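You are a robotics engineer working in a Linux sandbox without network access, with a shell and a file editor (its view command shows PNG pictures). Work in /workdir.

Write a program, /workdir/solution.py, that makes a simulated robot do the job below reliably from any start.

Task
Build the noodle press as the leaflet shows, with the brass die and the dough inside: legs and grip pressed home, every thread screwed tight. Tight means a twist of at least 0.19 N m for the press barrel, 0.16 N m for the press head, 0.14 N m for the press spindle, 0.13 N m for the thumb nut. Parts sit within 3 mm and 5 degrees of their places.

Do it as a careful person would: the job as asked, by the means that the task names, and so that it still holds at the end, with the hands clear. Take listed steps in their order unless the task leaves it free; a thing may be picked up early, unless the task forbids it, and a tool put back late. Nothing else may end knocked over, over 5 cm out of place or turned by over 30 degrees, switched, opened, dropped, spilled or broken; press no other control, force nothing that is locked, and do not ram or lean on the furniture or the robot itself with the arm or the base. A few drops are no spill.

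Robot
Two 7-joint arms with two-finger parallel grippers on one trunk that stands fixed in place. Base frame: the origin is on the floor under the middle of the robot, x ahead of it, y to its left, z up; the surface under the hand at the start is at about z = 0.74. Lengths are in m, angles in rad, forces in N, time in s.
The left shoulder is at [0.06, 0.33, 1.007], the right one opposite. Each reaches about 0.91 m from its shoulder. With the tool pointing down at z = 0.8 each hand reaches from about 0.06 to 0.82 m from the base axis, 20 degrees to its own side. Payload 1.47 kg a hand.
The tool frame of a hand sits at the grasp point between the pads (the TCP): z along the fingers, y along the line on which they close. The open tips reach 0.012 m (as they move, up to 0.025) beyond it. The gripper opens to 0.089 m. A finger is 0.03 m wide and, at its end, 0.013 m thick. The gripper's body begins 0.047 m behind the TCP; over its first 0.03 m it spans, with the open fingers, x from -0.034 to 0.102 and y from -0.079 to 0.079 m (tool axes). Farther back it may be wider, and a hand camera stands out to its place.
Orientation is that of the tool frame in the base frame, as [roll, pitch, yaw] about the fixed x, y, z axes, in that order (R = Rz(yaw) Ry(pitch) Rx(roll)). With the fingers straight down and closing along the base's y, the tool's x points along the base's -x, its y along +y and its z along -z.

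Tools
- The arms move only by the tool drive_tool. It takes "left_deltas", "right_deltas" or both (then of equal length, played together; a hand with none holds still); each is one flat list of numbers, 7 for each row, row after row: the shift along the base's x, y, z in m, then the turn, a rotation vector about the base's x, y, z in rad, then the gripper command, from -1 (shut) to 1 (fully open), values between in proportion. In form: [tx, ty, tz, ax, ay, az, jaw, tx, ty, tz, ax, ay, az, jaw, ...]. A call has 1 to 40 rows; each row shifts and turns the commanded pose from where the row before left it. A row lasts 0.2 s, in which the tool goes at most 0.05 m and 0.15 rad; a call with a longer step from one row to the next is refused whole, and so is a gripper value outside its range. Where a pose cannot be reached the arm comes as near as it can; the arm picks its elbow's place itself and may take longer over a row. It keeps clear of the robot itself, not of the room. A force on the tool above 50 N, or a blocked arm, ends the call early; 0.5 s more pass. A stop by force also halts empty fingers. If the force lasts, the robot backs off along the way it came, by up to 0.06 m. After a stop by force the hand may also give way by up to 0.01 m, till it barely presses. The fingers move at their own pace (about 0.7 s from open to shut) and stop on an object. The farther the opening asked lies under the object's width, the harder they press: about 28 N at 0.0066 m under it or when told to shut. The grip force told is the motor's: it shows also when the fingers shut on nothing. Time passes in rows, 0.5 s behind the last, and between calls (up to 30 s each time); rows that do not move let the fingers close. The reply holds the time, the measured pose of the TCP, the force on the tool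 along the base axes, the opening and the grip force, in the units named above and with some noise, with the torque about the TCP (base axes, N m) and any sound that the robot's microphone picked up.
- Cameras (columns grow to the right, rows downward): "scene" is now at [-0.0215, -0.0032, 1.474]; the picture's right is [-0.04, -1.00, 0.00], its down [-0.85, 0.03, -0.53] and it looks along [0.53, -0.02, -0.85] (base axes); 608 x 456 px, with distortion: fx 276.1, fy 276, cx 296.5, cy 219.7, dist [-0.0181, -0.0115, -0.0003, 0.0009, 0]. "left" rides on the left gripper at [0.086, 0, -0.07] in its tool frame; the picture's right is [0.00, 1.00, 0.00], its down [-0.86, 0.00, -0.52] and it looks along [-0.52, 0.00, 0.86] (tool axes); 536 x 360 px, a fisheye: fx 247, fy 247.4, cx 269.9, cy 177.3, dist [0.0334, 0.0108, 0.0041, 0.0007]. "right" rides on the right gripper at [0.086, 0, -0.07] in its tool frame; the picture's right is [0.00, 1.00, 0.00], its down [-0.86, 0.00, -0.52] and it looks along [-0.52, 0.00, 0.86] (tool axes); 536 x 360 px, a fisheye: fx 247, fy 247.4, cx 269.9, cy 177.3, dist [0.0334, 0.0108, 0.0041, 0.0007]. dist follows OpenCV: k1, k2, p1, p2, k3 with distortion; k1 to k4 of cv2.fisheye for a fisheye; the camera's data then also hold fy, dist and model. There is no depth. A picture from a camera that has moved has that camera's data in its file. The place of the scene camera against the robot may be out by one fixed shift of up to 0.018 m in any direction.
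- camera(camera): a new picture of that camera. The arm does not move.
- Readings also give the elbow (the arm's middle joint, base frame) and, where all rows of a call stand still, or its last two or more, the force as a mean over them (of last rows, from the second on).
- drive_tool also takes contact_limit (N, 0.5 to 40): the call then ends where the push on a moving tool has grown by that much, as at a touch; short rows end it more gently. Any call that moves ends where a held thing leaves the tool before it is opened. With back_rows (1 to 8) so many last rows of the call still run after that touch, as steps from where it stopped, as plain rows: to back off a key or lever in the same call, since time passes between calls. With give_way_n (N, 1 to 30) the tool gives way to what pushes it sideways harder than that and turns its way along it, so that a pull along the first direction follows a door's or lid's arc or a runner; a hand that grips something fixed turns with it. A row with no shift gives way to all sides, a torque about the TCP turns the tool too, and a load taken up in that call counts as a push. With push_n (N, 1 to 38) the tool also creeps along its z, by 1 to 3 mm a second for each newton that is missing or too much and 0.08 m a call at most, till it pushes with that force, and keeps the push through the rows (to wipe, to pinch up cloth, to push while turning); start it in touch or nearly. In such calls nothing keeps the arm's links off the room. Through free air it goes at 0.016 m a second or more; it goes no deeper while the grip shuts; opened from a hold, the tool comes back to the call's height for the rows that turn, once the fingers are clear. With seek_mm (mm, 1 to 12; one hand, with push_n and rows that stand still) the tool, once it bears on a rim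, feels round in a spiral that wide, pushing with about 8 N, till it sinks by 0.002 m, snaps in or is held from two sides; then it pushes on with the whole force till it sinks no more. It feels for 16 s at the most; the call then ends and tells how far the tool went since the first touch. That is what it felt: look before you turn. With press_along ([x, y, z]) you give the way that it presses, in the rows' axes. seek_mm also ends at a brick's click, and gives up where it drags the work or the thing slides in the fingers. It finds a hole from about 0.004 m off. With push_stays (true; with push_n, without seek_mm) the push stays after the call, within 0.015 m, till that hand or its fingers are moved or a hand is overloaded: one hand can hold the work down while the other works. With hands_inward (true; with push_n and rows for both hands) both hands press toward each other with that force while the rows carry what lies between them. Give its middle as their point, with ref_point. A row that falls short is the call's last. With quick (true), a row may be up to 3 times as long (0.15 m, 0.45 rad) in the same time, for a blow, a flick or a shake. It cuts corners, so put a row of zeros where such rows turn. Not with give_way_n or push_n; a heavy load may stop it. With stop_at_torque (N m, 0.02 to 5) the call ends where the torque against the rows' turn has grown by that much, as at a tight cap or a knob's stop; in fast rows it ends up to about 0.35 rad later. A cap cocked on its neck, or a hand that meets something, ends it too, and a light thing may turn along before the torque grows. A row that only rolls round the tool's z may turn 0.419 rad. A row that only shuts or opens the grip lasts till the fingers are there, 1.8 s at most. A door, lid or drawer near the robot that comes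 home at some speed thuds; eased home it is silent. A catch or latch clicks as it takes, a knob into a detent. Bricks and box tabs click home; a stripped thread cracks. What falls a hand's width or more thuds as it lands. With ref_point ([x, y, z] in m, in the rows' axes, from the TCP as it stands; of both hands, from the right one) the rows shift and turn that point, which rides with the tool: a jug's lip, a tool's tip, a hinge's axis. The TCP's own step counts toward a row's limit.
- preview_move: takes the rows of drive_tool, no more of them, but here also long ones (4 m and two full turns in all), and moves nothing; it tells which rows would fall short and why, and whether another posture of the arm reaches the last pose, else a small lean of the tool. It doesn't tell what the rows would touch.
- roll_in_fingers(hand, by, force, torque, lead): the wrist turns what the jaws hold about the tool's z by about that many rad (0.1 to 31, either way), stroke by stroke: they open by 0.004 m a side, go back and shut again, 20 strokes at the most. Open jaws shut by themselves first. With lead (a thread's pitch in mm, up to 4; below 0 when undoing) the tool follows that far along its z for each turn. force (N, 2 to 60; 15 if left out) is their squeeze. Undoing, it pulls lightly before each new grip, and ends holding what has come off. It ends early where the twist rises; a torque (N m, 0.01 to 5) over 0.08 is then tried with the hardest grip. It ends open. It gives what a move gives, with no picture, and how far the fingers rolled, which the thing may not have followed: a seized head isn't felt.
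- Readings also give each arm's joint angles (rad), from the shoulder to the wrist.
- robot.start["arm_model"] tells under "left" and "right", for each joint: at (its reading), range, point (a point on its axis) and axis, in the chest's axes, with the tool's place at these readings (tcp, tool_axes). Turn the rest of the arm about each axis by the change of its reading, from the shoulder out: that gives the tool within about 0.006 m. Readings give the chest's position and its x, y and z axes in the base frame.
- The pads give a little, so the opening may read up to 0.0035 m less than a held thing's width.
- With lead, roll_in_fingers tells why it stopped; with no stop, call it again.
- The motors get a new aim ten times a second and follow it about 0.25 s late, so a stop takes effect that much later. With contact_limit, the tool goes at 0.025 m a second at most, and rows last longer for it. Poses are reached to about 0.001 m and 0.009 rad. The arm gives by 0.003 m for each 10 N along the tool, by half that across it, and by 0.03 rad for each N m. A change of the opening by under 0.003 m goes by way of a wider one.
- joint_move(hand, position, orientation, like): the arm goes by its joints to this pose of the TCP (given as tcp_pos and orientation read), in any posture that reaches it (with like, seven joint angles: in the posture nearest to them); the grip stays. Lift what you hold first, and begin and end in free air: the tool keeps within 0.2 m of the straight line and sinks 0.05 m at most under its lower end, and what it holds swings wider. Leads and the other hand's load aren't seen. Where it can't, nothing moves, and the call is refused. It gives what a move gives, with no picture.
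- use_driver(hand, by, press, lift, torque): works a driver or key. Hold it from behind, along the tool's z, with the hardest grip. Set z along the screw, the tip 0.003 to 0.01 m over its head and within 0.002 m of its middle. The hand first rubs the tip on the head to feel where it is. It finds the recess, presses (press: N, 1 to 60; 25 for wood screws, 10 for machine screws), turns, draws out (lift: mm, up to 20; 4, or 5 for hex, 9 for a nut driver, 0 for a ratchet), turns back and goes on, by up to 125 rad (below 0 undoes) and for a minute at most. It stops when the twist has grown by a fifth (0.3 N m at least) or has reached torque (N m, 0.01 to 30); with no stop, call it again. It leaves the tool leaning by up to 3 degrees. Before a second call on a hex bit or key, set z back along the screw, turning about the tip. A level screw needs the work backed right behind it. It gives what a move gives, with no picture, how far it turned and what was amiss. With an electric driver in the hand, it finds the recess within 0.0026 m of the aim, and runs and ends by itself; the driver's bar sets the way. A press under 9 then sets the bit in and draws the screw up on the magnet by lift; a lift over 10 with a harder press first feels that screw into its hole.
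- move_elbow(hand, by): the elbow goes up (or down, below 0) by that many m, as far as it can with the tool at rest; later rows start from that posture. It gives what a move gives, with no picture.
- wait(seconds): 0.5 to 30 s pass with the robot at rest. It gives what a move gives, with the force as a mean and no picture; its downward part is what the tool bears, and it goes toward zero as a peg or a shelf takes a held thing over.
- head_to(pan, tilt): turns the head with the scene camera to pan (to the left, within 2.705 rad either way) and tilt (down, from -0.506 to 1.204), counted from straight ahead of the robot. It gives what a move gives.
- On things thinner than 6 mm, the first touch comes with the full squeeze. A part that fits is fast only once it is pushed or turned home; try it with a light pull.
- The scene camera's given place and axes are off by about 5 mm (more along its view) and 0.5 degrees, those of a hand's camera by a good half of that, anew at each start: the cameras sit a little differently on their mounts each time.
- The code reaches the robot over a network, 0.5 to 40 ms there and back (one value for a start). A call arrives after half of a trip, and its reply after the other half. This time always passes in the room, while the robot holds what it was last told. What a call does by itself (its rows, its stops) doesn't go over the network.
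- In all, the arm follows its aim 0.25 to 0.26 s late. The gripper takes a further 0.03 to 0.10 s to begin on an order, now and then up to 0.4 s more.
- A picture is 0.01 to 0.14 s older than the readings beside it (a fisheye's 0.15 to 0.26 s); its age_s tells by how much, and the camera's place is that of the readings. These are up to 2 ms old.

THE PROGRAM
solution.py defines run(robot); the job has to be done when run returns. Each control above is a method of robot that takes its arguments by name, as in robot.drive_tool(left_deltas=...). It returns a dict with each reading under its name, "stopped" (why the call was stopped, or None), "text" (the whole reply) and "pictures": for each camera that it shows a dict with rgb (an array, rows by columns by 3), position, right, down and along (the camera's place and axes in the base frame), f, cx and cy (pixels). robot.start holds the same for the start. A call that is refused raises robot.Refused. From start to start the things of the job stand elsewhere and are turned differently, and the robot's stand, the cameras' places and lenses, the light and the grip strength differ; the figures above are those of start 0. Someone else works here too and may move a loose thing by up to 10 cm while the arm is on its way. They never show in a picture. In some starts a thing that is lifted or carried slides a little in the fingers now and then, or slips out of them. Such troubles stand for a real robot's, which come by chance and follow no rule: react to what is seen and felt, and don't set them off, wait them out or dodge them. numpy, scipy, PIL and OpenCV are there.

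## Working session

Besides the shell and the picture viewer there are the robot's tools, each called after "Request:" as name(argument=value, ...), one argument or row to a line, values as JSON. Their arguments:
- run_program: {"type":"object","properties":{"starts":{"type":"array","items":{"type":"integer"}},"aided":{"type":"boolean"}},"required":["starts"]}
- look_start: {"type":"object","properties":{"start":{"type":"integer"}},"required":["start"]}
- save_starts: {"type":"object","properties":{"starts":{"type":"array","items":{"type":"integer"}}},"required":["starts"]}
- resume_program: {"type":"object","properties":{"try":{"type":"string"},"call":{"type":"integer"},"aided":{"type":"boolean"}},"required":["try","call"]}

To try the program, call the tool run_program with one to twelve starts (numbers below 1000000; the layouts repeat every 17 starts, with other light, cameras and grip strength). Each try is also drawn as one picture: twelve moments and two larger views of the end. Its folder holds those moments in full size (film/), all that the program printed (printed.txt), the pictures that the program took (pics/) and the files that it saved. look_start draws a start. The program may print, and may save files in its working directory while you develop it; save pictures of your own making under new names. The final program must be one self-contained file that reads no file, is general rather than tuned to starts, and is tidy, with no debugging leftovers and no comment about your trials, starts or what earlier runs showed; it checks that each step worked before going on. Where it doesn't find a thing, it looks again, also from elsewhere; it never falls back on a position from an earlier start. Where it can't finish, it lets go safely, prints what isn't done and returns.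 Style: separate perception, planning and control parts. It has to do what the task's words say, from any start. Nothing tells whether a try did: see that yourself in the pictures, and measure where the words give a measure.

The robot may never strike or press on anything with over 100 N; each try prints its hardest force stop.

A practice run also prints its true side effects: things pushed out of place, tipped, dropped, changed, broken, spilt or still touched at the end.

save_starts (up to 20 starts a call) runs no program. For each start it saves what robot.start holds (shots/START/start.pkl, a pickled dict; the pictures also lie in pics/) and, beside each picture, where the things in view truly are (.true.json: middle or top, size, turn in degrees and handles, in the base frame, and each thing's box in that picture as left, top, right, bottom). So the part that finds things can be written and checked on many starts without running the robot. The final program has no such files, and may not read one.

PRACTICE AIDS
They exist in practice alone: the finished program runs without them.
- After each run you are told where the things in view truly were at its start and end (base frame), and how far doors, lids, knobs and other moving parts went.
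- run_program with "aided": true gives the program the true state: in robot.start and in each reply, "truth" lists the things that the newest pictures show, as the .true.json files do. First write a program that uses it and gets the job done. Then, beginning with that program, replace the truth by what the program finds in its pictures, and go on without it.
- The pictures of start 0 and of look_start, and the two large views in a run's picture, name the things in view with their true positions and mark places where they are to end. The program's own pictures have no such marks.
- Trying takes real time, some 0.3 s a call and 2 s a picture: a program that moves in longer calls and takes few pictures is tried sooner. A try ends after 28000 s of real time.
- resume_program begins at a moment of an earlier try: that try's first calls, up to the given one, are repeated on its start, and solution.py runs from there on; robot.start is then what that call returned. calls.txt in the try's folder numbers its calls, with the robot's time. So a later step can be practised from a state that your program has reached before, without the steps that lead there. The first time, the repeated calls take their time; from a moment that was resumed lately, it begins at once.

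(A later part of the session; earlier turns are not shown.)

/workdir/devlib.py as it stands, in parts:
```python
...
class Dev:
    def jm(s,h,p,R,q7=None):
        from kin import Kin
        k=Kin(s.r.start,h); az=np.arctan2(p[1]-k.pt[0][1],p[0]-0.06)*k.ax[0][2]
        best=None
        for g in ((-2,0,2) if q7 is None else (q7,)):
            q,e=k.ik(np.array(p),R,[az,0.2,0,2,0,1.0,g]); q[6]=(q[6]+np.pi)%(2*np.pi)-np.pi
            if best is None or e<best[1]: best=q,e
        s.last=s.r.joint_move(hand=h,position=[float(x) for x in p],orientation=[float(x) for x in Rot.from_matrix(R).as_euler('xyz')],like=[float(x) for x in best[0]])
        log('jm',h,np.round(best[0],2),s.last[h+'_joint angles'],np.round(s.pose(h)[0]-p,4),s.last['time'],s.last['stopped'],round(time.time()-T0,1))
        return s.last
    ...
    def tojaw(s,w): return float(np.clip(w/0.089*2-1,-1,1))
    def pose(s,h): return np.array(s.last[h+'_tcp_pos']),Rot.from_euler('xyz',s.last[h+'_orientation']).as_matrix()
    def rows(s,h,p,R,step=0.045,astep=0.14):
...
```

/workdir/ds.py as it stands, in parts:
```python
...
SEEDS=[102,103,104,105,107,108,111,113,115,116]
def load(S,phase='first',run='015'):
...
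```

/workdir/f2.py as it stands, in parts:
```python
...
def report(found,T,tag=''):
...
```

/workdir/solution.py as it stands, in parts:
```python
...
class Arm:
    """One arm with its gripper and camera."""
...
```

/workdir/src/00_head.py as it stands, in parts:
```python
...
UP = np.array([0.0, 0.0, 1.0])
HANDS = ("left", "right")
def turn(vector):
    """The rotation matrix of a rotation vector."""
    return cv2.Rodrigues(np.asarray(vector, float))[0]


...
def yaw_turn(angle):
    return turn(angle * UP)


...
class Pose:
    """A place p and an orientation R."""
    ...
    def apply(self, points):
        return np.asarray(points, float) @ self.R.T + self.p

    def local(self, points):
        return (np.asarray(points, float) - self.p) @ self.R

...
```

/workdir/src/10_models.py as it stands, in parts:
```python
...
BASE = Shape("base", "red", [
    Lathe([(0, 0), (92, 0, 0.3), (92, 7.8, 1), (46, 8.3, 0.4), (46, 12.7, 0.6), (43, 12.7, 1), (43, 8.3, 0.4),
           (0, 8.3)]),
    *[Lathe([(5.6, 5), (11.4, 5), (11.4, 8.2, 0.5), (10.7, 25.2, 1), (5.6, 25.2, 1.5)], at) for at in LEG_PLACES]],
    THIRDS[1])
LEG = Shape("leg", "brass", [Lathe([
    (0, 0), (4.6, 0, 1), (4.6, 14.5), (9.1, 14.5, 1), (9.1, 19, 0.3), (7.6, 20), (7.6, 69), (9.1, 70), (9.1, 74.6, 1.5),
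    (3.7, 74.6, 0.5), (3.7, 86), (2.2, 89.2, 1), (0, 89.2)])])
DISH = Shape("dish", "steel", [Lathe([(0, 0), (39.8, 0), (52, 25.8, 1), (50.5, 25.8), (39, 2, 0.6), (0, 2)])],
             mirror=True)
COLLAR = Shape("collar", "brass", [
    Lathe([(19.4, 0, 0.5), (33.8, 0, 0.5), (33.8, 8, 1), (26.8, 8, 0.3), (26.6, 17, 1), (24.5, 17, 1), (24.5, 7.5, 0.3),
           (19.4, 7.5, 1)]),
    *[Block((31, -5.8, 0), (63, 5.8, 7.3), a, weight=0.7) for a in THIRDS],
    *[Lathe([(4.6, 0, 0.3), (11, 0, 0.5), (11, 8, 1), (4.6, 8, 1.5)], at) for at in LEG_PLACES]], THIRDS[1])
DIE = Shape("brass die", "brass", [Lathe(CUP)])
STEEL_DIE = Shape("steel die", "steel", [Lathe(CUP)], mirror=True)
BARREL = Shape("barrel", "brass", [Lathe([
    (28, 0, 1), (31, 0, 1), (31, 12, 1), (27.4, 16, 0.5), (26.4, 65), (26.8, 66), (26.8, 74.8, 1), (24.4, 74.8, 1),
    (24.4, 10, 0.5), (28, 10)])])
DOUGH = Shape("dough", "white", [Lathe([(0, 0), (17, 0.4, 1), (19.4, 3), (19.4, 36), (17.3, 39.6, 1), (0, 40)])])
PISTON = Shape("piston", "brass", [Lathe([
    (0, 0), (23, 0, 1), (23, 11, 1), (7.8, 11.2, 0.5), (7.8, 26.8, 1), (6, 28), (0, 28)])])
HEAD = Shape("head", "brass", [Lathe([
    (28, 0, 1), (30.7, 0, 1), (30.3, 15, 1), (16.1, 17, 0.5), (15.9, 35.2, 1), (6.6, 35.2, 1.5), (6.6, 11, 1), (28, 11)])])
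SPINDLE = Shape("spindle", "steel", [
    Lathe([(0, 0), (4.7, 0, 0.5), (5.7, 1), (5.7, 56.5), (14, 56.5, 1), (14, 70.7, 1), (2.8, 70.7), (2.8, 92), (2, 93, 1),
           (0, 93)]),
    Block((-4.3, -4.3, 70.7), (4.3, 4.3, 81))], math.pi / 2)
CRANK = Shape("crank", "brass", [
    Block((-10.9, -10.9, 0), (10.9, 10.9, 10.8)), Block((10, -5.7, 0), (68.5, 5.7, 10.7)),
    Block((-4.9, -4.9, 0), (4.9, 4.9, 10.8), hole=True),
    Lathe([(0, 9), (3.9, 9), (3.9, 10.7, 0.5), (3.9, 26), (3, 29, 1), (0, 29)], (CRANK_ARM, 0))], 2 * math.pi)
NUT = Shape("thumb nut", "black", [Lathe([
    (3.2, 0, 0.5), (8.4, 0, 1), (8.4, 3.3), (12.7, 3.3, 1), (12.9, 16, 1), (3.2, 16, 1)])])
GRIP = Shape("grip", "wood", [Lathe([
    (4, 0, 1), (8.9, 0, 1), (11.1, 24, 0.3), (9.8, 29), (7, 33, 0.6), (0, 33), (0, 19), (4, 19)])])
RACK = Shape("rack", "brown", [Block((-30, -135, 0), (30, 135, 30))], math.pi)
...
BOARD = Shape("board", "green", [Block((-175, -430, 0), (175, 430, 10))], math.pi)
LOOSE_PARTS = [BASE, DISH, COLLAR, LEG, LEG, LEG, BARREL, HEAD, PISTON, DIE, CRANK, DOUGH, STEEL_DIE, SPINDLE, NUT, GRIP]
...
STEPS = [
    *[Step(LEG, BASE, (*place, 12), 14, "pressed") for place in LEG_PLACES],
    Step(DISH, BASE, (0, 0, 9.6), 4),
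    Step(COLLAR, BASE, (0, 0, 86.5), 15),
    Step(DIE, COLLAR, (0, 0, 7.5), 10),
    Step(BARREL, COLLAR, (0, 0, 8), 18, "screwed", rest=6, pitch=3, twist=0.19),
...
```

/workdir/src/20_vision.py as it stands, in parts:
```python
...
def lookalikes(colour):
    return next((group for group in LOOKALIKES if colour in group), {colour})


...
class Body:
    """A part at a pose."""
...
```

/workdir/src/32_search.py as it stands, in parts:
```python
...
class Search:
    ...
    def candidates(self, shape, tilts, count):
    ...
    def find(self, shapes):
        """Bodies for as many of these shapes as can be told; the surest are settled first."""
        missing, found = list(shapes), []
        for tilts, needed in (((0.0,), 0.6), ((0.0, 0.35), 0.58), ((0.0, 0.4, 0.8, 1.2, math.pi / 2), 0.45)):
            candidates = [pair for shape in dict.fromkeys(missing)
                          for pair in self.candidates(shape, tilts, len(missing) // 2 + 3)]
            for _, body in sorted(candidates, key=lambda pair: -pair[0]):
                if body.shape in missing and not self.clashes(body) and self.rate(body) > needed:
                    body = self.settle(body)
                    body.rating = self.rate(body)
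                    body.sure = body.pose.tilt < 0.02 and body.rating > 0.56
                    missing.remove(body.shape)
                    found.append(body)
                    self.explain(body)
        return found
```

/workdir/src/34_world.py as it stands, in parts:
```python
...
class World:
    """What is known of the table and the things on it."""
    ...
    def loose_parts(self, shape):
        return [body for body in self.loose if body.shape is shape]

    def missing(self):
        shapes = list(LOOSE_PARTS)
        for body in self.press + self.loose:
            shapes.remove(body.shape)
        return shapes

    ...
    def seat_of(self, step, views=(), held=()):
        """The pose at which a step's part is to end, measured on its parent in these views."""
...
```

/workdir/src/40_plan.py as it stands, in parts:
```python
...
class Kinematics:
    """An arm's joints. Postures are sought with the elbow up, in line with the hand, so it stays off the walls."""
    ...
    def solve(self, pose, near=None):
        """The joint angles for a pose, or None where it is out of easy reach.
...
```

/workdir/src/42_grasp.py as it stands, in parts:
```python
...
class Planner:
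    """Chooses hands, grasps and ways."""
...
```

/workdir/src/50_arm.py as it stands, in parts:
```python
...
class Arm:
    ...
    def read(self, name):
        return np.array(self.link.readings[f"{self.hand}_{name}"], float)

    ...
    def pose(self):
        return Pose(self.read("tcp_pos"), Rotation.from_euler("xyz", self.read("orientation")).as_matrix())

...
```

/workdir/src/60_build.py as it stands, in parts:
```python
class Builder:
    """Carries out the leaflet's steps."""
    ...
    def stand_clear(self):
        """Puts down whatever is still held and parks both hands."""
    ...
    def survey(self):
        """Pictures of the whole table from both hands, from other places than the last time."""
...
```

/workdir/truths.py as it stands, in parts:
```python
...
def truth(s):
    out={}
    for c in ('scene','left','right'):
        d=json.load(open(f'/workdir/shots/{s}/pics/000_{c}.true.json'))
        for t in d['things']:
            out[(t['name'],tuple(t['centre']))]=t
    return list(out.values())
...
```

```bash
cd /workdir; cat src/50_arm.py; cat src/60_build.py
```

```text
# ======================================================================================
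# CONTROL
# ======================================================================================

WIDEST = 0.089


class Refusal(Trouble):
    """The robot refused a call, and nothing moved."""


class Slip(Trouble):
    """A part has left the fingers."""

    def __init__(self, name, place):
        super().__init__(f"the {name} slipped out of the fingers")
        self.place = place


class Lost(Trouble):
    """A part cannot be found any more."""


def still(rows):
    return [np.zeros(6)] * rows


def creep(shift, step):
    """Rows of at most that length along a straight line."""
    count = max(1, math.ceil(np.linalg.norm(shift) / step))
    return [np.r_[np.asarray(shift) / count, 0, 0, 0]] * count


class Link:
    """The robot, with its newest readings."""

    def __init__(self, robot):
        self.robot, self.readings = robot, robot.start

    def call(self, control, **arguments):
        try:
            reply = getattr(self.robot, control)(**arguments)
        except self.robot.Refused as refusal:
            raise Refusal(f"{control} was refused: {refusal}") from refusal
        if "time" in reply:
            self.readings = reply
        return reply


class Arm:
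    """One arm with its gripper and camera."""

    def __init__(self, link, hand):
        self.link, self.hand = link, hand
        self.kinematics = Kinematics(link.robot.start, hand)
        self.mount = Mount()
        self.asked = self.opening      # the opening that the fingers were last told
        self.load = None               # the body in the fingers
        self.grip = None               # its pose in the tool frame
        self.snapped = False           # whether a snap was heard since the load was taken
        self.standoff = 0.0            # how far back the fingers are clear of it
        self.side = 1 if hand == "left" else -1
        self.parking = Pose([0.33, 0.38 * self.side, 1.12], pointing_down(math.pi))

    def read(self, name):
        return np.array(self.link.readings[f"{self.hand}_{name}"], float)

    @property
    def pose(self):
        return Pose(self.read("tcp_pos"), Rotation.from_euler("xyz", self.read("orientation")).as_matrix())

    @property
    def opening(self):
        return float(self.read("opening"))

    @property
    def angles(self):
        return self.read("joint angles")

    @property
    def parked(self):
        return np.linalg.norm(self.pose.p - self.parking.p) < 0.03

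    @property
    def load_pose(self):
        return self.pose @ self.grip

    def tool_for(self, pose):
        """The tool's pose at which the load has this one."""
        return pose @ self.grip.inverse()

    def act(self, control, **arguments):
        """Makes a call that moves this arm; gives the reason of a stop, or None."""
        reply = self.link.call(control, **arguments)
        self.snapped |= "snap" in reply["text"].partition("heard:")[2].partition("\n")[0]
        if self.load and "left the tool" in (reply["stopped"] or ""):
            name, self.load = self.load.shape.name, None
            raise Slip(name, self.load_pose.p)
        return reply["stopped"]

    def drive(self, steps, **options):
        """Plays rows of (shift, turn); gives the reason of a stop, or None."""
        jaw = float(np.clip(2 * self.asked / WIDEST - 1, -1, 1))
        for first in range(0, len(steps), 40):
            rows = [float(value) for step in steps[first:first + 40] for value in (*step, jaw)]
            stopped = self.act("drive_tool", **{f"{self.hand}_deltas": rows}, **options)
            if stopped:
                return stopped
        return None

    def steps_through(self, poses, speed=1.0):
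        """Rows along straight legs through these poses, starting and ending gently."""
        poses = [self.pose] + list(poses)
        shifts = [b.p - a.p for a, b in zip(poses, poses[1:])]
        turns = [rotvec(b.R @ a.R.T) for a, b in zip(poses, poses[1:])]
        marks = np.r_[0, np.cumsum([max(np.linalg.norm(s) / 0.047, np.linalg.norm(t) / 0.14, 1e-6) / speed
                                    for s, t in zip(shifts, turns)])]
        ramp = int(np.clip(math.ceil(2.2 * math.sqrt(marks[-1] * speed)), 1, 4))
        pace = np.convolve(np.ones(math.ceil(marks[-1])), np.hanning(ramp + 2)[1:-1])
        steps, last = [], poses[0]
        for mark in np.cumsum(pace) / pace.sum() * marks[-1]:
            leg = min(np.searchsorted(marks, mark, "right"), len(shifts)) - 1
            share = (mark - marks[leg]) / (marks[leg + 1] - marks[leg])
            pose = Pose(poses[leg].p + share * shifts[leg], turn(share * turns[leg]) @ poses[leg].R)
            steps.append(np.r_[pose.p - last.p, rotvec(pose.R @ last.R.T)])
            last = pose
        return steps

    def glide(self, *poses, speed=1.0, rest=1):
        """Moves through these poses in free air."""
        stopped = self.drive(self.steps_through(poses, speed) + still(rest))
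        if stopped:
            raise Trouble(f"the {self.hand} arm met something: {stopped}")

    def swing_to(self, pose, angles):
        """Goes to a pose by the joints, which also puts the elbow back up."""
        stopped = self.act("joint_move", hand=self.hand, position=pose.p.tolist(), like=angles.tolist(),
                           orientation=Rotation.from_matrix(pose.R).as_euler("xyz").tolist())
        if stopped:
            raise Trouble(f"the {self.hand} arm met something: {stopped}")

    def roll(self, angle, pitch, torque):
        """Turns the load about the tool's axis, stroke by stroke; gives the angle rolled and whether it is tight."""
        stopped = self.act("roll_in_fingers", hand=self.hand, by=angle, force=20, torque=torque,
                           lead=math.copysign(pitch, angle))
        self.asked = self.opening if angle > 0 else 0.0
        if stopped and "twist" not in stopped and angle > 0:
            raise Trouble(f"the turning was stopped: {stopped}")
        rolled = re.search(r"fingers rolled: (\S+)", self.link.readings["text"])
        return abs(float(rolled.group(1))) if rolled else 0.0, bool(stopped)

    def set_opening(self, width):
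        self.asked = float(np.clip(width, 0, WIDEST))
        self.drive(still(1))

    def look(self):
        picture = self.link.call("camera", camera=self.hand)["pictures"][self.hand]
        return View(picture, self.pose, self.opening, self.mount)


class Builder:
    """Carries out the leaflet's steps."""

    ATTEMPTS = 6
    TWIST_MARGIN = 1.5
    # Where the left hand stands for a survey: x, y and the bearing in which it looks. The right hand mirrors it.
    SURVEYS = ([(0.36, 0.44, -1.57), (0.58, 0.42, -1.57), (0.60, 0.20, 1.57), (0.36, 0.18, 1.57), (0.38, 0.10, -1.57),
                (0.55, 0.08, -1.57)],
               [(0.33, 0.40, 0.6), (0.58, 0.44, -2.4), (0.60, 0.25, 2.4), (0.42, 0.26, -0.8), (0.33, 0.12, 0.5),
                (0.56, 0.10, 3.0)])

    def __init__(self, robot):
        self.link = Link(robot)
        self.arms = [Arm(self.link, hand) for hand in HANDS]
        self.world = self.planner = None
        self.surveys = 0
        self.last_seen = None       # where a part that has gone astray was last known to be

    def build(self):
        done = 0
        try:
            self.get_to_know_table()
            for step in STEPS:
                self.carry_out(step)
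                done += 1
        except Trouble as trouble:
            print(f"Stopping: {trouble}.")
        self.stand_clear()
        if done < len(STEPS):
            print("Not fitted:", ", ".join(step.shape.name for step in STEPS[done:]))
        else:
            print("The noodle press is built.")

    # Moving about

    def travel(self, arm, goal, opening=None):
        """Parks the other hand, and brings this one to a pose."""
        self.make_way(arm)
        self.move(arm, goal, arm.opening if opening is None else opening)

    def move(self, arm, goal, opening):
        """Brings a hand to a pose, over the things in between; an empty one opens as asked on its way down."""
        ups, across, downs = self.planner.route(arm, goal, opening)
        rise, fall = ([pose for pose, _, _ in stations] for stations in (ups, downs))
        legs = [([pose for pose, _ in self.planner.sweep(arm.kinematics, start, end)[1:-1]] + [last], end)
                for (_, start, _), (last, end, _) in zip(across, across[1:])]
        if arm.load:
            arm.glide(*rise, *[pose for poses, _ in legs for pose in poses], *fall, speed=0.7)
            return
        if rise:
            arm.glide(*rise, rest=0)
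        for poses, angles in legs:
            try:
                arm.swing_to(poses[-1], angles)
            except Refusal:
                arm.glide(*poses)
        arm.asked = opening
        if fall or abs(opening - arm.opening) > 0.004:
            arm.glide(*fall, goal)

    def make_way(self, arm):
        for other in self.arms:
            if other is not arm:
                self.park(other)

    def park(self, arm):
        if arm.parked:
            return
        if self.planner:
            self.move(arm, arm.parking, arm.opening)
        else:
            arm.swing_to(arm.parking, arm.kinematics.solve(arm.parking))

    def stand_clear(self):
        """Puts down whatever is still held and parks both hands."""
        for arm in sorted(self.arms, key=lambda arm: not arm.load):
            with contextlib.suppress(Trouble):
                self.free_hand(arm)
            try:
                self.park(arm)
            except Trouble:
                with contextlib.suppress(Trouble):
                    arm.glide(arm.pose.raised(0.08), speed=0.5)

    # Looking

    def survey(self):
        """Pictures of the whole table from both hands, from other places than the last time."""
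        views = []
        places = self.SURVEYS[self.surveys % len(self.SURVEYS)]
        self.surveys += 1
        for arm in [arm for arm in self.arms if not arm.load]:
            self.make_way(arm)
            for x, y, bearing in places:
                pose = Pose([x, arm.side * y, 1.05], pointing_down(arm.side * bearing))
                if self.planner:
                    pose = self.planner.clear_above(arm, pose, WIDEST)
                    if not pose:
                        continue
                    self.travel(arm, pose, WIDEST)
                else:
                    angles = arm.kinematics.solve(pose)
                    if angles is None:
                        continue
                    with contextlib.suppress(Refusal):
                        arm.swing_to(pose, angles)
                views.append(arm.look())
        return views

    def get_to_know_table(self):
        views = self.survey()
        try:
            self.world = World(views)
        except Trouble:
            self.world = World(views + self.survey())
        self.planner = Planner(self.world, self.arms)

    def look_round(self, place):
        """Close pictures of a place from several sides."""
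        arm, poses = self.planner.lookouts(place, WIDEST)
        views = []
        for pose in poses:
            self.travel(arm, pose, WIDEST)
            views.append(arm.look())
        return views

    def seek(self, shape):
        """Looks for a part that has gone astray: first where it was last, then all over the table."""
        place, self.last_seen = self.last_seen, None
        if place is not None and self.world.find_near(shape, self.look_round(place), place):
            return
        for _ in self.SURVEYS:
            self.world.revise(self.survey())
            if shape not in self.world.missing():
                return
        if not self.world.loose_parts(shape):
            raise Lost(f"the {shape.name} is not to be seen")

    # Taking a part

    def fetch(self, step):
        """Takes a step's part up, by a stop on the board if it lies badly or out of the right hand's reach."""
        for _ in range(10):
            if step.shape in self.world.missing():
                self.seek(step.shape)
            bodies = self.world.loose_parts(step.shape)
            doubtful = [body for body in bodies if not body.sure]
            if doubtful:
                self.doubt(doubtful[0])
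                continue
            move = next(filter(None, (self.planner.to_press(body, step) for body in bodies)), None)
            if not move and step.shape not in TOPPLING:
                move = self.planner.to_board(bodies[0], step)
            if not move:
                raise Trouble(f"no hand can bring the {step.shape.name} to its place")
            if not self.approach(move):
                self.doubt(move.body)
                continue
            self.take(move, step)
            if move.final:
                return move
            self.put_down(move.arm, move.target)
        raise Trouble(f"the {step.shape.name} does not stay where it was seen")

    def doubt(self, body):
        """Forgets a part's pose, so that it is looked for afresh."""
        self.world.loose.remove(body)
        self.last_seen = body.middle

    def approach(self, move):
        """Brings the open fingers round a part; false if a last look does not show it there."""
        arm, body, grasp = move.arm, move.body, move.grasp
        self.travel(arm, backed(body.pose @ grasp.tool, grasp.standoff), grasp.pinch.opening)
        if not self.world.confirm(body, [arm.look()]):
            return False
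        tool = body.pose @ grasp.tool
        arm.glide(backed(tool, grasp.standoff - 0.005), rest=0)
        if arm.drive(creep(tool.p - arm.pose.p, 0.004) + still(1), contact_limit=4):
            if np.linalg.norm(tool.p - arm.pose.p) > 0.003:
                self.doubt(body)
                arm.glide(backed(tool, grasp.standoff), speed=0.5)
                raise Trouble(f"the fingers met something at the {body.shape.name}")
        return True

    def close_on(self, move):
        arm, body, grasp = move.arm, move.body, move.grasp
        arm.set_opening(0)
        if not -0.0045 < arm.opening - grasp.pinch.width < 0.005:
            self.doubt(body)
            arm.set_opening(grasp.pinch.opening)
            arm.glide(backed(arm.pose, grasp.standoff), speed=0.5)
            raise Trouble(f"the fingers did not close on the {body.shape.name} as they should")
        planned = grasp.tool.inverse()
        arm.load, arm.snapped = body, False
        arm.grip = planned.shifted((arm.pose.local(body.pose.p) - planned.p) * [1, 0, 1])
        arm.standoff = grasp.standoff
        self.world.loose.remove(body)

    def take(self, move, step):
        arm, body = move.arm, move.body
        self.close_on(move)
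        if body.threaded:
            arm.roll(-2 * math.pi * (step.rest / MM / step.pitch + 1), step.pitch, 2 * self.TWIST_MARGIN * step.twist)
            body.threaded = False
        out = body.pose.axis if body.shape in TOPPLING and body.pose.tilt < 0.8 else UP
        arm.glide(arm.pose.shifted(0.03 * out), speed=0.5, rest=0)

    def bring_over(self, arm, target, height):
        """Carries the load over a target, and measures there how it sits in the fingers; gives the view."""
        body = arm.load
        self.travel(arm, arm.tool_for(target).raised(height))
        view = arm.look()
        body.pose = arm.load_pose
        measure_held(body, view, firm=body.shape is not DISH)
        arm.grip = arm.pose.inverse() @ body.pose
        return view

    def let_go(self, arm):
        """Opens the fingers a little and draws them off the part."""
        body, arm.load = arm.load, None
        body.pose = arm.load_pose
        arm.set_opening(PINCHES[body.shape].width + 0.008)
        arm.glide(backed(arm.pose, arm.standoff), speed=0.5)
        return body

    def put_down(self, arm, target):
        """Sets the load on the board."""
        self.bring_over(arm, target, 0.025)
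        body = arm.load
        target = Pose(target.p, swing(body.pose.axis, target.axis) @ body.pose.R)
        arm.glide(arm.tool_for(target).raised(0.008), speed=0.5, rest=0)
        arm.drive(creep(-0.014 * UP, 0.002), contact_limit=2)
        self.let_go(arm)
        body.pose = Pose([*body.pose.p[:2], self.world.board.top[2]], swing(body.pose.axis, UP) @ body.pose.R)
        body.sure = target.tilt < 0.02
        self.world.loose.append(body)

    def free_hand(self, arm):
        target = arm.load and self.planner.spot_for_load(arm)
        if target:
            self.put_down(arm, target)

    # Fitting a part

    def carry_out(self, step):
        """Does a step; after a mishap it frees the hands, looks at how things stand and tries again."""
        for attempt in range(self.ATTEMPTS):
            try:
                if not (attempt and self.recover(step, attempt)):
                    self.fit(step)
                return
            except Lost:
                raise
            except Trouble as trouble:
                print(f"Fitting the {step.shape.name}: {trouble}.")
                if isinstance(trouble, Slip):
                    self.last_seen = np.r_[trouble.place[:2], TABLE + 0.03]
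        raise Trouble(f"the {step.shape.name} could not be fitted")

    def recover(self, step, attempt):
        """True if the part turns out to lie in its place already."""
        for arm in self.arms:
            self.free_hand(arm)
            if arm.load:
                raise Lost(f"there is no room to put the {arm.load.shape.name} down")
        seat = self.world.seat_of(step)
        if self.last_seen is not None and np.linalg.norm((self.last_seen - seat.p)[:2]) < 0.04:
            body = Body(step.shape, seat)
            seen = self.see_at_seat(body, step, self.look_round(body.middle))
            if seen and self.sits(seen, body) and step.joint in ("laid", "let in") and body.shape is not CRANK:
                self.world.press.append(body)
                return True
            if seen:
                self.world.loose.append(seen)
        if attempt % 2 == 0:
            self.world.revise(self.survey())
        return False

    def fit(self, step):
        move = self.fetch(step)
        arm = move.arm
        self.insert(move, step)
        if step.joint == "pressed":
            self.press_home(arm, step)
        if step.joint == "screwed":
            arm = self.screw_tight(move, step)
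        self.check_fitted(self.let_go(arm), step, [arm.look()])

    def insert(self, move, step):
        """Lowers the load into its seat as far as it goes without pressing or turning."""
        arm, body = move.arm, move.body
        target, hover, surveyed = move.target, step.entry - step.rest + Planner.HOVER, False
        for _ in range(3):
            view = self.bring_over(arm, target, hover)
            if not self.world.locate_press([view], [body]) and not surveyed:
                on_base, surveyed = self.world.press[0].pose.inverse() @ target, True
                self.world.find_press(self.survey())
                view = self.bring_over(arm, self.world.press[0].pose @ on_base, hover)
                self.world.locate_press([view], [body])
            seat = self.world.seat_of(step, [view], [body])
            R = swing(body.pose.axis, UP) @ body.pose.R
            if body.shape in FITTING_TURN:
                R = yaw_turn(-wrap(Pose(R=R).yaw - seat.yaw, FITTING_TURN[body.shape])) @ R
            target = Pose(seat.p + step.rest * UP, R)
            above = step.entry - step.rest + 0.005
            arm.glide(arm.tool_for(target).raised(above), speed=0.5, rest=0)
            beyond = 0.0 if step.joint == "let in" else 0.004
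            touched = arm.drive(creep(-(above + beyond) * UP, 0.002), give_way_n=2, contact_limit=5)
            if touched and not arm.snapped and arm.load_pose.p[2] > target.p[2] + 0.002:
                arm.drive(still(4), push_n=8, seek_mm=3, press_along=[0, 0, -1])
            if arm.snapped or arm.load_pose.p[2] < target.p[2] + 0.003:
                return
            arm.glide(arm.pose.raised(0.015), speed=0.4, rest=0)
        raise Trouble("it does not go in")

    def press_home(self, arm, step):
        """Pushes until the part snaps in or holds against a light pull."""
        for force in (10, 13):
            if not arm.snapped:
                arm.drive(creep(-0.006 * UP, 0.001), contact_limit=force)
            if arm.snapped or arm.drive(creep(0.004 * UP, 0.001), contact_limit=3):
                return
        arm.glide(arm.pose.raised(step.entry + 0.01), speed=0.4, rest=0)
        raise Trouble("it does not snap home")

    def screw_tight(self, move, step):
        """Turns the part until it twice bears the twist asked for; gives the arm that holds it."""
        arm, body = move.arm, move.body
        seat = self.world.seat_of(step)
        if arm.pose.axis[2] > -math.cos(0.1):
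            self.let_go(arm)
            body.pose, body.sure = seat.raised(step.rest), True
            self.world.loose.append(body)
            move = self.planner.regrasp(body)
            if not move or not self.approach(move):
                raise Trouble("it cannot be gripped along its axis")
            self.close_on(move)
            arm = move.arm
        on_seat = Pose(seat.p + Grasp(body.shape, 0, 0, 0, 0).tool.p, swing(arm.pose.axis, -UP) @ arm.pose.R)
        turns, tight = 0.0, 0
        while turns < step.rest / MM / step.pitch + 4:
            if turns or np.linalg.norm((arm.pose.p - on_seat.p)[:2]) > 0.002:
                arm.asked = PINCHES[body.shape].width + 0.008
                arm.drive(still(not turns))
                arm.glide(on_seat.raised(max(0.0, step.rest - turns * step.pitch * MM) * (not tight)))
            rolled, stopped = arm.roll(0.6 if tight else 4 * math.pi, step.pitch, self.TWIST_MARGIN * step.twist)
            turns += rolled / (2 * math.pi) + 0.01
            tight = tight + 1 if stopped else 0
            if tight == 2:
                body.threaded = True
                return arm
        self.let_go(arm)
        raise Trouble("its thread does not take")

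    # Checking

    def see_at_seat(self, body, step, views):
        """The part as the views show it at its seat, or None; the body itself is put where it ought to be."""
        self.world.locate_press(views, [body])
        seat = self.world.seat_of(step)
        body.pose = Pose(seat.p, yaw_turn(Pose(R=swing(body.pose.axis, UP) @ body.pose.R).yaw))
        seen = self.world.measure_fitted(body, step, views)
        seen.sure, seen.threaded = True, body.threaded
        return seen if seen.support > 0.3 else None

    @staticmethod
    def sits(seen, body):
        slant = 0.09 + CRANK_DROOP * (body.shape is CRANK)
        return abs(seen.middle[2] - body.middle[2]) < 0.003 + 0.03 * (slant - 0.09) and seen.pose.tilt < slant

    def check_fitted(self, body, step, views):
        """Looks whether the part sits in its place; from then on it counts as a part of the press."""
        seen = self.see_at_seat(body, step, views)
        if not (seen and self.sits(seen, body)) or body.shape is SPINDLE:
            self.world.loose.append(body)
            try:
                views = views + self.look_round(body.top)
            finally:
                self.world.loose.remove(body)
            seen = self.see_at_seat(body, step, views)
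        if not seen:
            self.last_seen = body.middle
            raise Trouble("it is not to be seen in its place")
        if not self.sits(seen, body):
            self.world.loose.append(seen)
            raise Trouble("it does not sit down in its place")
        self.world.press.append(body)
        if body.shape is SPINDLE:
            self.world.measure_turn(body, views, np.arange(6) * SPINDLE.period / 6)
        if body.shape is NUT:
            self.world.measure_turn(self.world.fitted(CRANK), views, (-0.1, -0.05, 0.0, 0.05, 0.1))


def run(robot):
    Builder(robot).build()
```

```bash
cd /workdir; cat devtail.py vt.py ds.py f2.py truths.py
```

```text
# ---- dev helpers
import time,pickle,traceback
T0=time.time()
np.set_printoptions(precision=4,suppress=True,linewidth=200)
def log(*a):
    with open('log.txt','a') as f: print(*a,file=f)
NAMES={'press base':BASE,'noodle dish':DISH,'three-armed collar':COLLAR,'brass die':DIE,'rice dough':DOUGH,'piston':PISTON,'crank':CRANK,'press leg':LEG,'press barrel':BARREL,'press head':HEAD,'press spindle':SPINDLE,'thumb nut':NUT,'wooden grip':GRIP,'steel die':STEEL_DIE}
def true_body(t):
    sh=NAMES[t['name']]; yaw=math.radians(t['yaw']); c=np.array(t['centre'])
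    if sh in (BASE,COLLAR): yaw+=math.pi/2
    R=yaw_turn(yaw); mid=(sh.low+sh.high)/2
    return Body(sh,Pose(c-R@mid,R))
def true_world(robot,arms):
    T=robot.start['truth']; legs=sorted([t['centre'] for t in T if t['name']=='press leg'],key=lambda c:c[1])
    m=np.array(legs[1]); yaw=math.atan2(legs[2][1]-legs[0][1],legs[2][0]-legs[0][0])-math.pi/2; R=yaw_turn(yaw)
    w=World(0.74,Body(BOARD,Pose((m+R@[-0.12,-0.31,0])*[1,1,0]+[0,0,0.74],R)),[a.kinematics.shoulder for a in arms.values()])
    w.things=[true_body(t) for t in T if t['name'] in NAMES]+[Body(RACK,Pose((m+R@[0,-0.035,0])*[1,1,0]+[0,0,0.75],R))]
    y,z=(g.ravel() for g in np.meshgrid(np.arange(-0.45,0.06,0.01),np.arange(0,0.28,0.01)))
    y2,x2,z2=(g.ravel() for g in np.meshgrid(np.arange(0.45,0.6,0.02),np.arange(-0.2,0.25,0.02),np.arange(0,0.09,0.02)))
    w.fixed=np.vstack([w.fixed,w.board.pose.apply(np.c_[0.23+0.3*z,y,z]),w.board.pose.apply(np.c_[x2,y2,z2])])
    return w
def show(a,tag=''):
    l=a.link.readings; h=a.hand
    log(tag,'t',l['time'],'p',l[h+'_tcp_pos'],'F',l.get(h+'_mean force') or l[h+'_contact_force'],'T',l[h+'_ft_torque'],'w',l[h+'_opening'],'g',l[h+'_gripper_force'],'|',said(l))
def said(l):
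    return ' | '.join(x.split('; the commanded')[0] for x in l['text'].split('\n') if not x.startswith(('time','left_','right_','chest','head pan','left joints','right joints')))
def st(link,*names):
    for t in link.readings['truth']:
        if t['name'] in names: log('   TRUE',t['name'],t['centre'],t['yaw'],t['tilt'],t['foot_top_z'])
import os,json
SEED=int(os.getcwd().split('start')[-1]) if 'start' in os.getcwd() else -1
def revive(robot):
    """on a resumed run, put the first start's model back"""
    f=f'/workdir/starts/{SEED}.pkl'
    if robot.start['time']<0.01:
        if 'truth' in robot.start or not os.path.exists(f): pickle.dump(dict(robot.start),open(f,'wb'))
        return False
    old=pickle.load(open(f,'rb'))
    for k in ('arm_model','truth'):
        if k in old: robot.start[k]=old[k]
    return True
"""dev tools on top of the sources"""
import glob,json,pickle,re,sys,time
exec(''.join(open(f).read() for f in sorted(glob.glob('/workdir/src/[0-3]*.py'))))
np.set_printoptions(precision=4,suppress=True,linewidth=160)
DOWN=np.array([[-1.,0,0],[0,1,0],[0,0,-1]])
CAMPOSE=Pose([0.086,0,-0.07],np.array([[0,1,0],[-0.8558,0,-0.5173],[-0.5173,0,0.8558]]).T)
def loadview(f,mount,opening=0.089):
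    f=f[:-4] if f.endswith('.png') else f
    p=json.load(open(f+'.json')); p['rgb']=cv2.imread(f+'.png')[:,:,::-1].copy()
    v=View(p,Pose(),opening,mount); v.tool=v.given@CAMPOSE.inverse(); v.name=f; return v
def overlay(v,bodies,centre=None,half=None,size=400,gain=1.3,draw=True):
    b=bodies[0]; c=v.project(b.middle if centre is None else np.array(centre))
    if half is None:
        pp=v.project(b.points()); half=max(12,np.abs(pp-c).max()*1.15)
    s=size/(2*half)
    M=np.array([[-s,0,size/2+s*c[0]],[0,-s,size/2+s*c[1]]])
    im=cv2.warpAffine(np.clip(v.rgb[:,:,::-1]*gain,0,255).astype(np.uint8),M,(size,size),flags=cv2.INTER_CUBIC)
    for b in bodies if draw else ():
        pts=b.outline(v)[0]
        for q in v.project(b.pose.apply(pts))@M[:,:2].T+M[:,2]:
            cv2.circle(im,(int(q[0]*16),int(q[1]*16)),12,(255,0,255),-1,cv2.LINE_AA,4)
    return im
def sheet(ims,f='/workdir/m1.png',n=5):
    ims=list(ims)
    while len(ims)%n and len(ims)>n: ims.append(ims[0]*0)
    cv2.imwrite(f,np.vstack([np.hstack(ims[i:i+n]) for i in range(0,len(ims),n)]))
def tune(pairs,reach=1.2):
    """per circle: suggested radius and height changes from the residuals of (body,view) pairs"""
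    acc={}
    sh=pairs[0][0].shape
    names=[]
    for si,so in enumerate(sh.solids):
        if isinstance(so,Lathe): names+=[(f'L({r*1e3:.1f},{z*1e3:.1f})',so.at) for (r,z),w in zip(so.outline,so.weights) if w]
        else: names+=[(None,None)]*12
    fl=sh.samples()[4]
    for b,v in pairs:
        o=b.outline(v)
        if len(o[0])<4: continue
        m=Match(v,b,o,reach); sl=m.slopes@b.pose.R
        for i,n in enumerate(m.numbers):
            if n>=0:
                key,at=names[n]
                if key is None: continue
            else: at=fl[-1-n,:2]; key=f'F r={fl[-1-n,2]*1e3:.0f} z~{round(fl[-1-n,3]*100)*10}'
            rad=unit(o[0][i,:2]-at)
            acc.setdefault(key,[]).append((sl[i,:2]@rad,sl[i,2],m.offsets[i],m.trust[i],m.agreement[i]))
    for k,a in acc.items():
        a=np.array(a); J=a[:,:2]*1e-3; w=a[:,3]
        if k[0]=='F': J[:,1]=0
        x=np.linalg.solve(J.T@(J*w[:,None])+np.eye(2)*0.5,J.T@(w*a[:,2]))
        print(f'   {k:20s} n={len(a):4d} dr={x[0]:+.2f} dz={x[1]:+.2f} agree={a[:,4].mean():.2f}')
from vt import *
NAMES={'press base':BASE,'noodle dish':DISH,'three-armed collar':COLLAR,'brass die':DIE,'rice dough':DOUGH,'piston':PISTON,'crank':CRANK,'press leg':LEG,'press barrel':BARREL,'press head':HEAD,'press spindle':SPINDLE,'thumb nut':NUT,'wooden grip':GRIP,'steel die':STEEL_DIE}
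SEEDS=[102,103,104,105,107,108,111,113,115,116]
def load(S,phase='first',run='015'):
    rec=[r for r in pickle.load(open(f'/workdir/runs/{run}_start{S}/rec.pkl','rb')) if r['phase']==phase]
    M={h:Mount() for h in HANDS}; V=[]; T=[]
    for r in rec:
        r['pic']['rgb']=cv2.imdecode(r['pic']['rgb'],1)
        for t in r['truth']:
            if not any(u['name']==t['name'] and np.linalg.norm(np.array(u['centre'])-t['centre'])<0.02 for u in T): T.append(t)
        if r['hand']!='scene': V.append(View(r['pic'],Pose(r['p'],r['R']),r['opening'],M[r['hand']]))
    return V,T,(rec[-1]['pic'] if rec else None)
def true_body(t):
    sh=NAMES[t['name']]; yaw=math.radians(t['yaw']); c=np.array(t['centre'])
    if sh in (BASE,COLLAR): yaw+=math.pi/2
    R=yaw_turn(yaw); mid=(sh.low+sh.high)/2
    b=Body(sh,Pose(c-R@mid,R)); b.t=t; return b
def true_fixed(T):
    out=[]
    for n,sh in (('green board',BOARD),('wooden block',RACK)):
        t=[t for t in T if t['name']==n][0]; out.append(Body(sh,Pose(np.array(t['centre'])-[0,0,sh.height/2],yaw_turn(math.radians(t['yaw']+90)))))
    return out
from ds import *
def report(found,T,tag=''):
    out=[]; TT=[t for t in T if t['name'] in NAMES and t['centre'][2]>0.7]; used=[]
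    for b in found:
        mid=b.pose.apply((b.shape.low+b.shape.high)/2)
        ts=[t for t in TT if NAMES[t['name']] is b.shape]
        if not ts: out.append(f'!!FALSE {b.shape.name} {b.rating:.2f} {mid}'); continue
        t=min(ts,key=lambda t:np.linalg.norm(mid-t['centre'])); e=np.linalg.norm(mid-t['centre'] if b.shape is not COLLAR else b.pose.p-true_body(t).pose.p)*1e3; dt=math.degrees(b.pose.tilt)-t['tilt']; used.append(t)
        bad=e>6 or abs(dt)>8
        if bad or e>1.7 or t['tilt']>3 or b.rating<0.53: out.append(f"{'!!' if bad else ''}{b.shape.name} r{b.rating:.2f} e{e:.0f} t{t['tilt']}{dt:+.0f}")
    out+=['!!MISS '+t['name'] for t in TT if not any(t is u for u in used)]
    print(tag,'; '.join(out),flush=True)
def job(a):
    S,ph=a
    V,T,_=load(S,ph)
    if not V: return
    t=time.time(); w=World(V); found=w.press+w.loose
    report(found,T,f'{S}{ph[0]} {time.time()-t:.0f}s')
if __name__=='__main__':
    from multiprocessing import Pool
    cv2.setNumThreads(1)
    A=[(int(s[:-1]),{'f':'first','s':'second'}[s[-1]]) for s in sys.argv[1:]] or [(S,p) for S in SEEDS for p in ('first','second')]
    with Pool(2) as p: p.map(job,A,1)
import json,collections
def truth(s):
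    out={}
    for c in ('scene','left','right'):
        d=json.load(open(f'/workdir/shots/{s}/pics/000_{c}.true.json'))
        for t in d['things']:
            out[(t['name'],tuple(t['centre']))]=t
    return list(out.values())
if __name__=='__main__':
    by=collections.defaultdict(list)
    for s in range(17):
        for t in truth(s): by[t['name']].append((s,t))
    for n,l in by.items():
        if n=='press leg': continue
        print(n,l[0][1]['size'])
        print('   ','; '.join(f"{s}:{t['centre'][0]:.3f},{t['centre'][1]:.3f},{t['centre'][2]:.3f} y{t['yaw']:.0f}"+(f" T{t['tilt']}" if t['tilt'] else '') for s,t in l))
```

```bash
cd /workdir; python3 - <<'E'
import re
s=open('src/32_search.py').read()
s=s.replace("for pair in self.candidates(shape, tilts, len(missing) // 2 + 3)]","for pair in self.candidates(shape, tilts, 3 + sum(\n                              other.colour in lookalikes(shape.colour) for other in missing))]")
open('src/32_search.py','w').write(s)
E
cat > mkworlds.py <<'E'
from f2 import *
def job2(S):
    V,T,_=load(S,'first')
    t=time.time(); w=World(V); found=w.press+w.loose
    report(found,T,f'{S} {time.time()-t:.0f}s')
    d=dict(board=(w.board.pose.p,w.board.pose.R),rack=(w.rack.pose.p,w.rack.pose.R),clutter=w.clutter,
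           bodies=[(b.shape.name,b.pose.p,b.pose.R,b.sure) for b in found],T=T)
    pickle.dump(d,open(f'/workdir/worlds/{S%17}.pkl','wb'))
if __name__=='__main__':
    from multiprocessing import Pool
    cv2.setNumThreads(1)
    with Pool(2) as p: p.map(job2,SEEDS,1)
E
mkdir -p worlds; export OMP_NUM_THREADS=1 OPENBLAS_NUM_THREADS=1; python3 mkworlds.py; cat src/*.py > /tmp/all.py; python3 -m py_compile /tmp/all.py; python3 -m pyflakes /tmp/all.py 2>&1 | head
```

```text
103 39s crank r0.67 e2 t0+0; piston r0.67 e2 t15+2; dish r0.46 e2 t0+0; steel die r0.54 e2 t0+0; grip r0.49 e1 t0+0
102 41s crank r0.68 e1 t15-3; dish r0.53 e2 t0+6
104 26s !!crank r0.74 e1 t0+9; dough r0.62 e2 t0+0; steel die r0.61 e2 t0+0; dish r0.50 e2 t0+0; !!thumb nut r0.47 e5 t90-90
105 31s crank r0.66 e3 t0+0; dish r0.42 e1 t0+0; grip r0.55 e1 t85+1
107 27s steel die r0.61 e3 t0+0; thumb nut r0.63 e1 t22-2; dish r0.43 e3 t0+0
108 31s crank r0.68 e2 t15-7; brass die r0.70 e1 t20+0; steel die r0.48 e3 t0+0; thumb nut r0.62 e1 t45-1; dish r0.49 e3 t0+0
111 46s crank r0.67 e2 t18-6; dish r0.47 e2 t0+0
113 41s thumb nut r0.64 e2 t52-3; dish r0.43 e2 t0+0
115 25s piston r0.72 e2 t0+0; crank r0.71 e2 t0+0; steel die r0.62 e2 t0+0; barrel r0.71 e1 t13+0; dish r0.45 e2 t0+0; grip r0.55 e1 t87+1
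116 27s steel die r0.60 e3 t0+0; head r0.75 e1 t15+0; barrel r0.73 e0 t16+0; dish r0.46 e1 t0+0
python3.13: No module named pyflakes
```

```bash
cd /workdir; cat > mock.py <<'E'
"""kinematic dry run of planner + control, no vision"""
import glob,pickle,sys,time,traceback,io
exec(compile(''.join(open(f).read() for f in sorted(glob.glob('/workdir/src/*.py'))),'/tmp/all.py','exec'))
open('/tmp/all.py','w').write(''.join(open(f).read() for f in sorted(glob.glob('/workdir/src/*.py'))))
np.set_printoptions(precision=3,suppress=True,linewidth=160)
import truths
NAMES={'press base':BASE,'noodle dish':DISH,'three-armed collar':COLLAR,'brass die':DIE,'rice dough':DOUGH,'piston':PISTON,'crank':CRANK,'press leg':LEG,'press barrel':BARREL,'press head':HEAD,'press spindle':SPINDLE,'thumb nut':NUT,'wooden grip':GRIP,'steel die':STEEL_DIE}
SH={s.name:s for s in LOOSE_PARTS}
def make_world(L):
    w=World.__new__(World)
    import os
    if os.path.exists(f'worlds/{L}.pkl'):
        d=pickle.load(open(f'worlds/{L}.pkl','rb'))
        w.board=Body(BOARD,Pose(*d['board'])); w.rack=Body(RACK,Pose(*d['rack'])); w.clutter=d['clutter']
        B=[Body(SH[n],Pose(p,R)) for n,p,R,_ in d['bodies']]
    else:
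        T=truths.truth(L); B=[]
        legs=sorted([t['centre'] for t in T if t['name']=='press leg'],key=lambda c:c[1])
        m=np.array(legs[1]); yaw=math.atan2(legs[2][1]-legs[0][1],legs[2][0]-legs[0][0])-math.pi/2; R=yaw_turn(yaw)
        w.board=Body(BOARD,Pose((m+R@[-0.12,-0.31,0])*[1,1,0]+[0,0,0.74],R)); w.rack=Body(RACK,Pose((m+R@[0,-0.035,0])*[1,1,0]+[0,0,0.75],R))
        d=pickle.load(open('worlds/0.pkl','rb')); w.clutter=w.board.pose.apply(Pose(*d['board']).local(d['clutter']))
        for t in T:
            if t['name'] not in NAMES: continue
            sh=NAMES[t['name']]; yaw=math.radians(t['yaw']); c=np.array(t['centre'])
            if sh in (BASE,COLLAR): yaw+=math.pi/2
            R=yaw_turn(yaw)
            if t['tilt']>3:
                l=w.board.pose.local(c); e=np.abs(l[:2])-BOARD.high[:2]; k=e.argmax(); o=w.board.pose.R[:,k]*np.sign(l[k])
                R=turn(np.cross(UP,o)*math.radians(t['tilt']))@R
            B.append(Body(sh,Pose(c-R@((sh.low+sh.high)/2),R)))
    for b in B: b.sure=True
    w.press=[b for b in B if b.shape is BASE]; w.loose=[b for b in B if b.shape is not BASE]
    return w
class Mock:
    class Refused(Exception): pass
    def __init__(s,L):
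        s.start=pickle.load(open(f'shots/{L}/start.pkl','rb')); s.r={k:v for k,v in s.start.items() if k.startswith(('left_','right_','time'))}
        s.K={h:Kinematics(s.start,h) for h in HANDS}; s.b=None; s.bad=0
    def pose(s,h): return Pose(s.r[h+'_tcp_pos'],Rotation.from_euler('xyz',s.r[h+'_orientation']).as_matrix())
    def set(s,h,P,q):
        s.r[h+'_tcp_pos']=P.p; s.r[h+'_orientation']=Rotation.from_matrix(P.R).as_euler('xyz')
        if q is not None: s.r[h+'_joint angles']=q
    def reply(s,stopped=None,text=''): return dict(s.r,stopped=stopped,text=text)
    def drive_tool(s,left_deltas=None,right_deltas=None,**o):
        h='left' if left_deltas else 'right'; rows=np.array(left_deltas or right_deltas).reshape(-1,7); assert len(rows)<=40
        P=s.pose(h); q=s.r[h+'_joint angles']; arm=s.b.arms[HANDS.index(h)]
        for r in rows:
            assert np.linalg.norm(r[:3])<=0.05 and np.linalg.norm(r[3:6])<=0.15,r
            P=Pose(P.p+r[:3],turn(r[3:6])@P.R); n=s.K[h].solve(P,q)
            if n is None: s.bad+=1
            else: q=n
        s.set(h,P,q); w=(rows[-1,6]+1)/2*0.089
        if w<0.001: w=s.width
        s.r[h+'_opening']=w; s.r['time']+=0.2*len(rows)+0.5
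        return s.reply(text='heard: snap\n' if arm.load and arm.load.shape in (LEG,GRIP) and 'give_way_n' in o else '')
    def joint_move(s,hand,position,orientation,like):
        s.r['time']+=1+np.abs(np.array(like)-s.r[hand+'_joint angles']).max()
        s.set(hand,Pose(position,Rotation.from_euler('xyz',orientation).as_matrix()),np.array(like)); return s.reply()
    def roll_in_fingers(s,hand,**k):
        s.r[hand+'_opening']=s.width+0.008; return s.reply('twist','fingers rolled: 5.0\n')
Arm.look=lambda s:None
World.confirm=lambda s,b,v:True
World.locate_press=lambda s,v,h=():True
_so=World.seat_of; World.seat_of=lambda s,step,v=(),h=():_so(s,step)
World.measure_turn=lambda *a:None
def mf(s,b,step,v):
    x=Body(b.shape,b.pose); x.support=1; return x
World.measure_fitted=mf
def measure_held(*a,**k): pass
def job(L):
    out=io.StringIO(); r=Mock(L); b=Builder(r); r.b=b; t0=time.time()
    P=lambda *a:print(*a,file=out)
    b.survey(); b.world=make_world(L); b.planner=Planner(b.world,b.arms)
    P('LAYOUT',L,'missing',[s.name for s in b.world.missing()],'survey t',round(r.r['time']))
    for s in b.world.missing():
        if s is not STEEL_DIE: P('  !! skip');return out.getvalue()
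    ap=b.approach
    def approach(m):
        r.width=m.grasp.pinch.width
        line.append(f"{m.arm.hand[0]}{'' if m.final else '*'} c{m.cost:.1f}"+(f" l{math.degrees(m.grasp.lean):.0f}" if m.grasp.lean else '')+(f" d{m.grasp.kind[2]*1e3:.0f}" if m.grasp.kind[2] else ''))
        return ap(m)
    b.approach=approach; L_=[]
    for step in STEPS:
        line=[]; t=time.time(); bad=r.bad
        try: b.fit(step)
        except Exception as e:
            P('  !!',step.shape.name,line,repr(e),'' if isinstance(e,Trouble) else traceback.format_exc())
            for a in b.arms: a.load=None
            c=b.world.loose_parts(step.shape)
            if c: b.world.loose.remove(c[0])
            b.world.press.append(Body(step.shape,b.world.seat_of(step)))
        L_.append(f"{step.shape.name}[{','.join(line)}]"+(f'{time.time()-t:.0f}s' if time.time()-t>6 else '')+(f' BAD{r.bad-bad}' if r.bad>bad else ''))
    b.stand_clear()
    P('  ',' '.join(L_)); P('   robot s',round(r.r['time']),'cpu',round(time.time()-t0))
    return out.getvalue()
if __name__=='__main__':
    from multiprocessing import Pool
    cv2.setNumThreads(1)
    with Pool(2) as p:
        for o in p.imap(job,[int(a) for a in sys.argv[1:]] or range(17)): print(o,end='',flush=True)
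E
export OMP_NUM_THREADS=1 OPENBLAS_NUM_THREADS=1; timeout 550 python3 mock.py 0 1
```

```text
LAYOUT 0 missing [] survey t 40
  !! grip ['l* c0.7 d-2'] Trouble('there is no free way') 
   leg[l c-0.5 l15 d10]40s leg[l c-1.2] leg[l c-1.2] dish[l c0.2 d-2]8s collar[l c-0.7] brass die[r* c-0.7,r c0.9]16s barrel[r c-1.2] dough[r c0.7] piston[r c1.2] head[r c-1.2] spindle[r c-1.2] crank[r c1.0] thumb nut[r c-1.1] grip[l* c0.7 d-2]12s
   robot s 345 cpu 118
LAYOUT 1 missing [] survey t 40
  !! spindle [] Trouble('no hand can bring the spindle to its place') 
  !! crank [] Trouble('no hand can bring the crank to its place') 
  !! thumb nut [] Trouble('no hand can bring the thumb nut to its place') 
   leg[l c-0.9]10s leg[l c-1.2] leg[l c-1.2]7s dish[l c0.4]9s collar[l c-0.7] brass die[r* c-0.7,r c0.9]18s barrel[r c-1.2] dough[r c0.7] piston[r c1.5] head[r c-1.2] spindle[]22s crank[] thumb nut[] grip[r c-0.8 d-2]
   robot s 289 cpu 97
```

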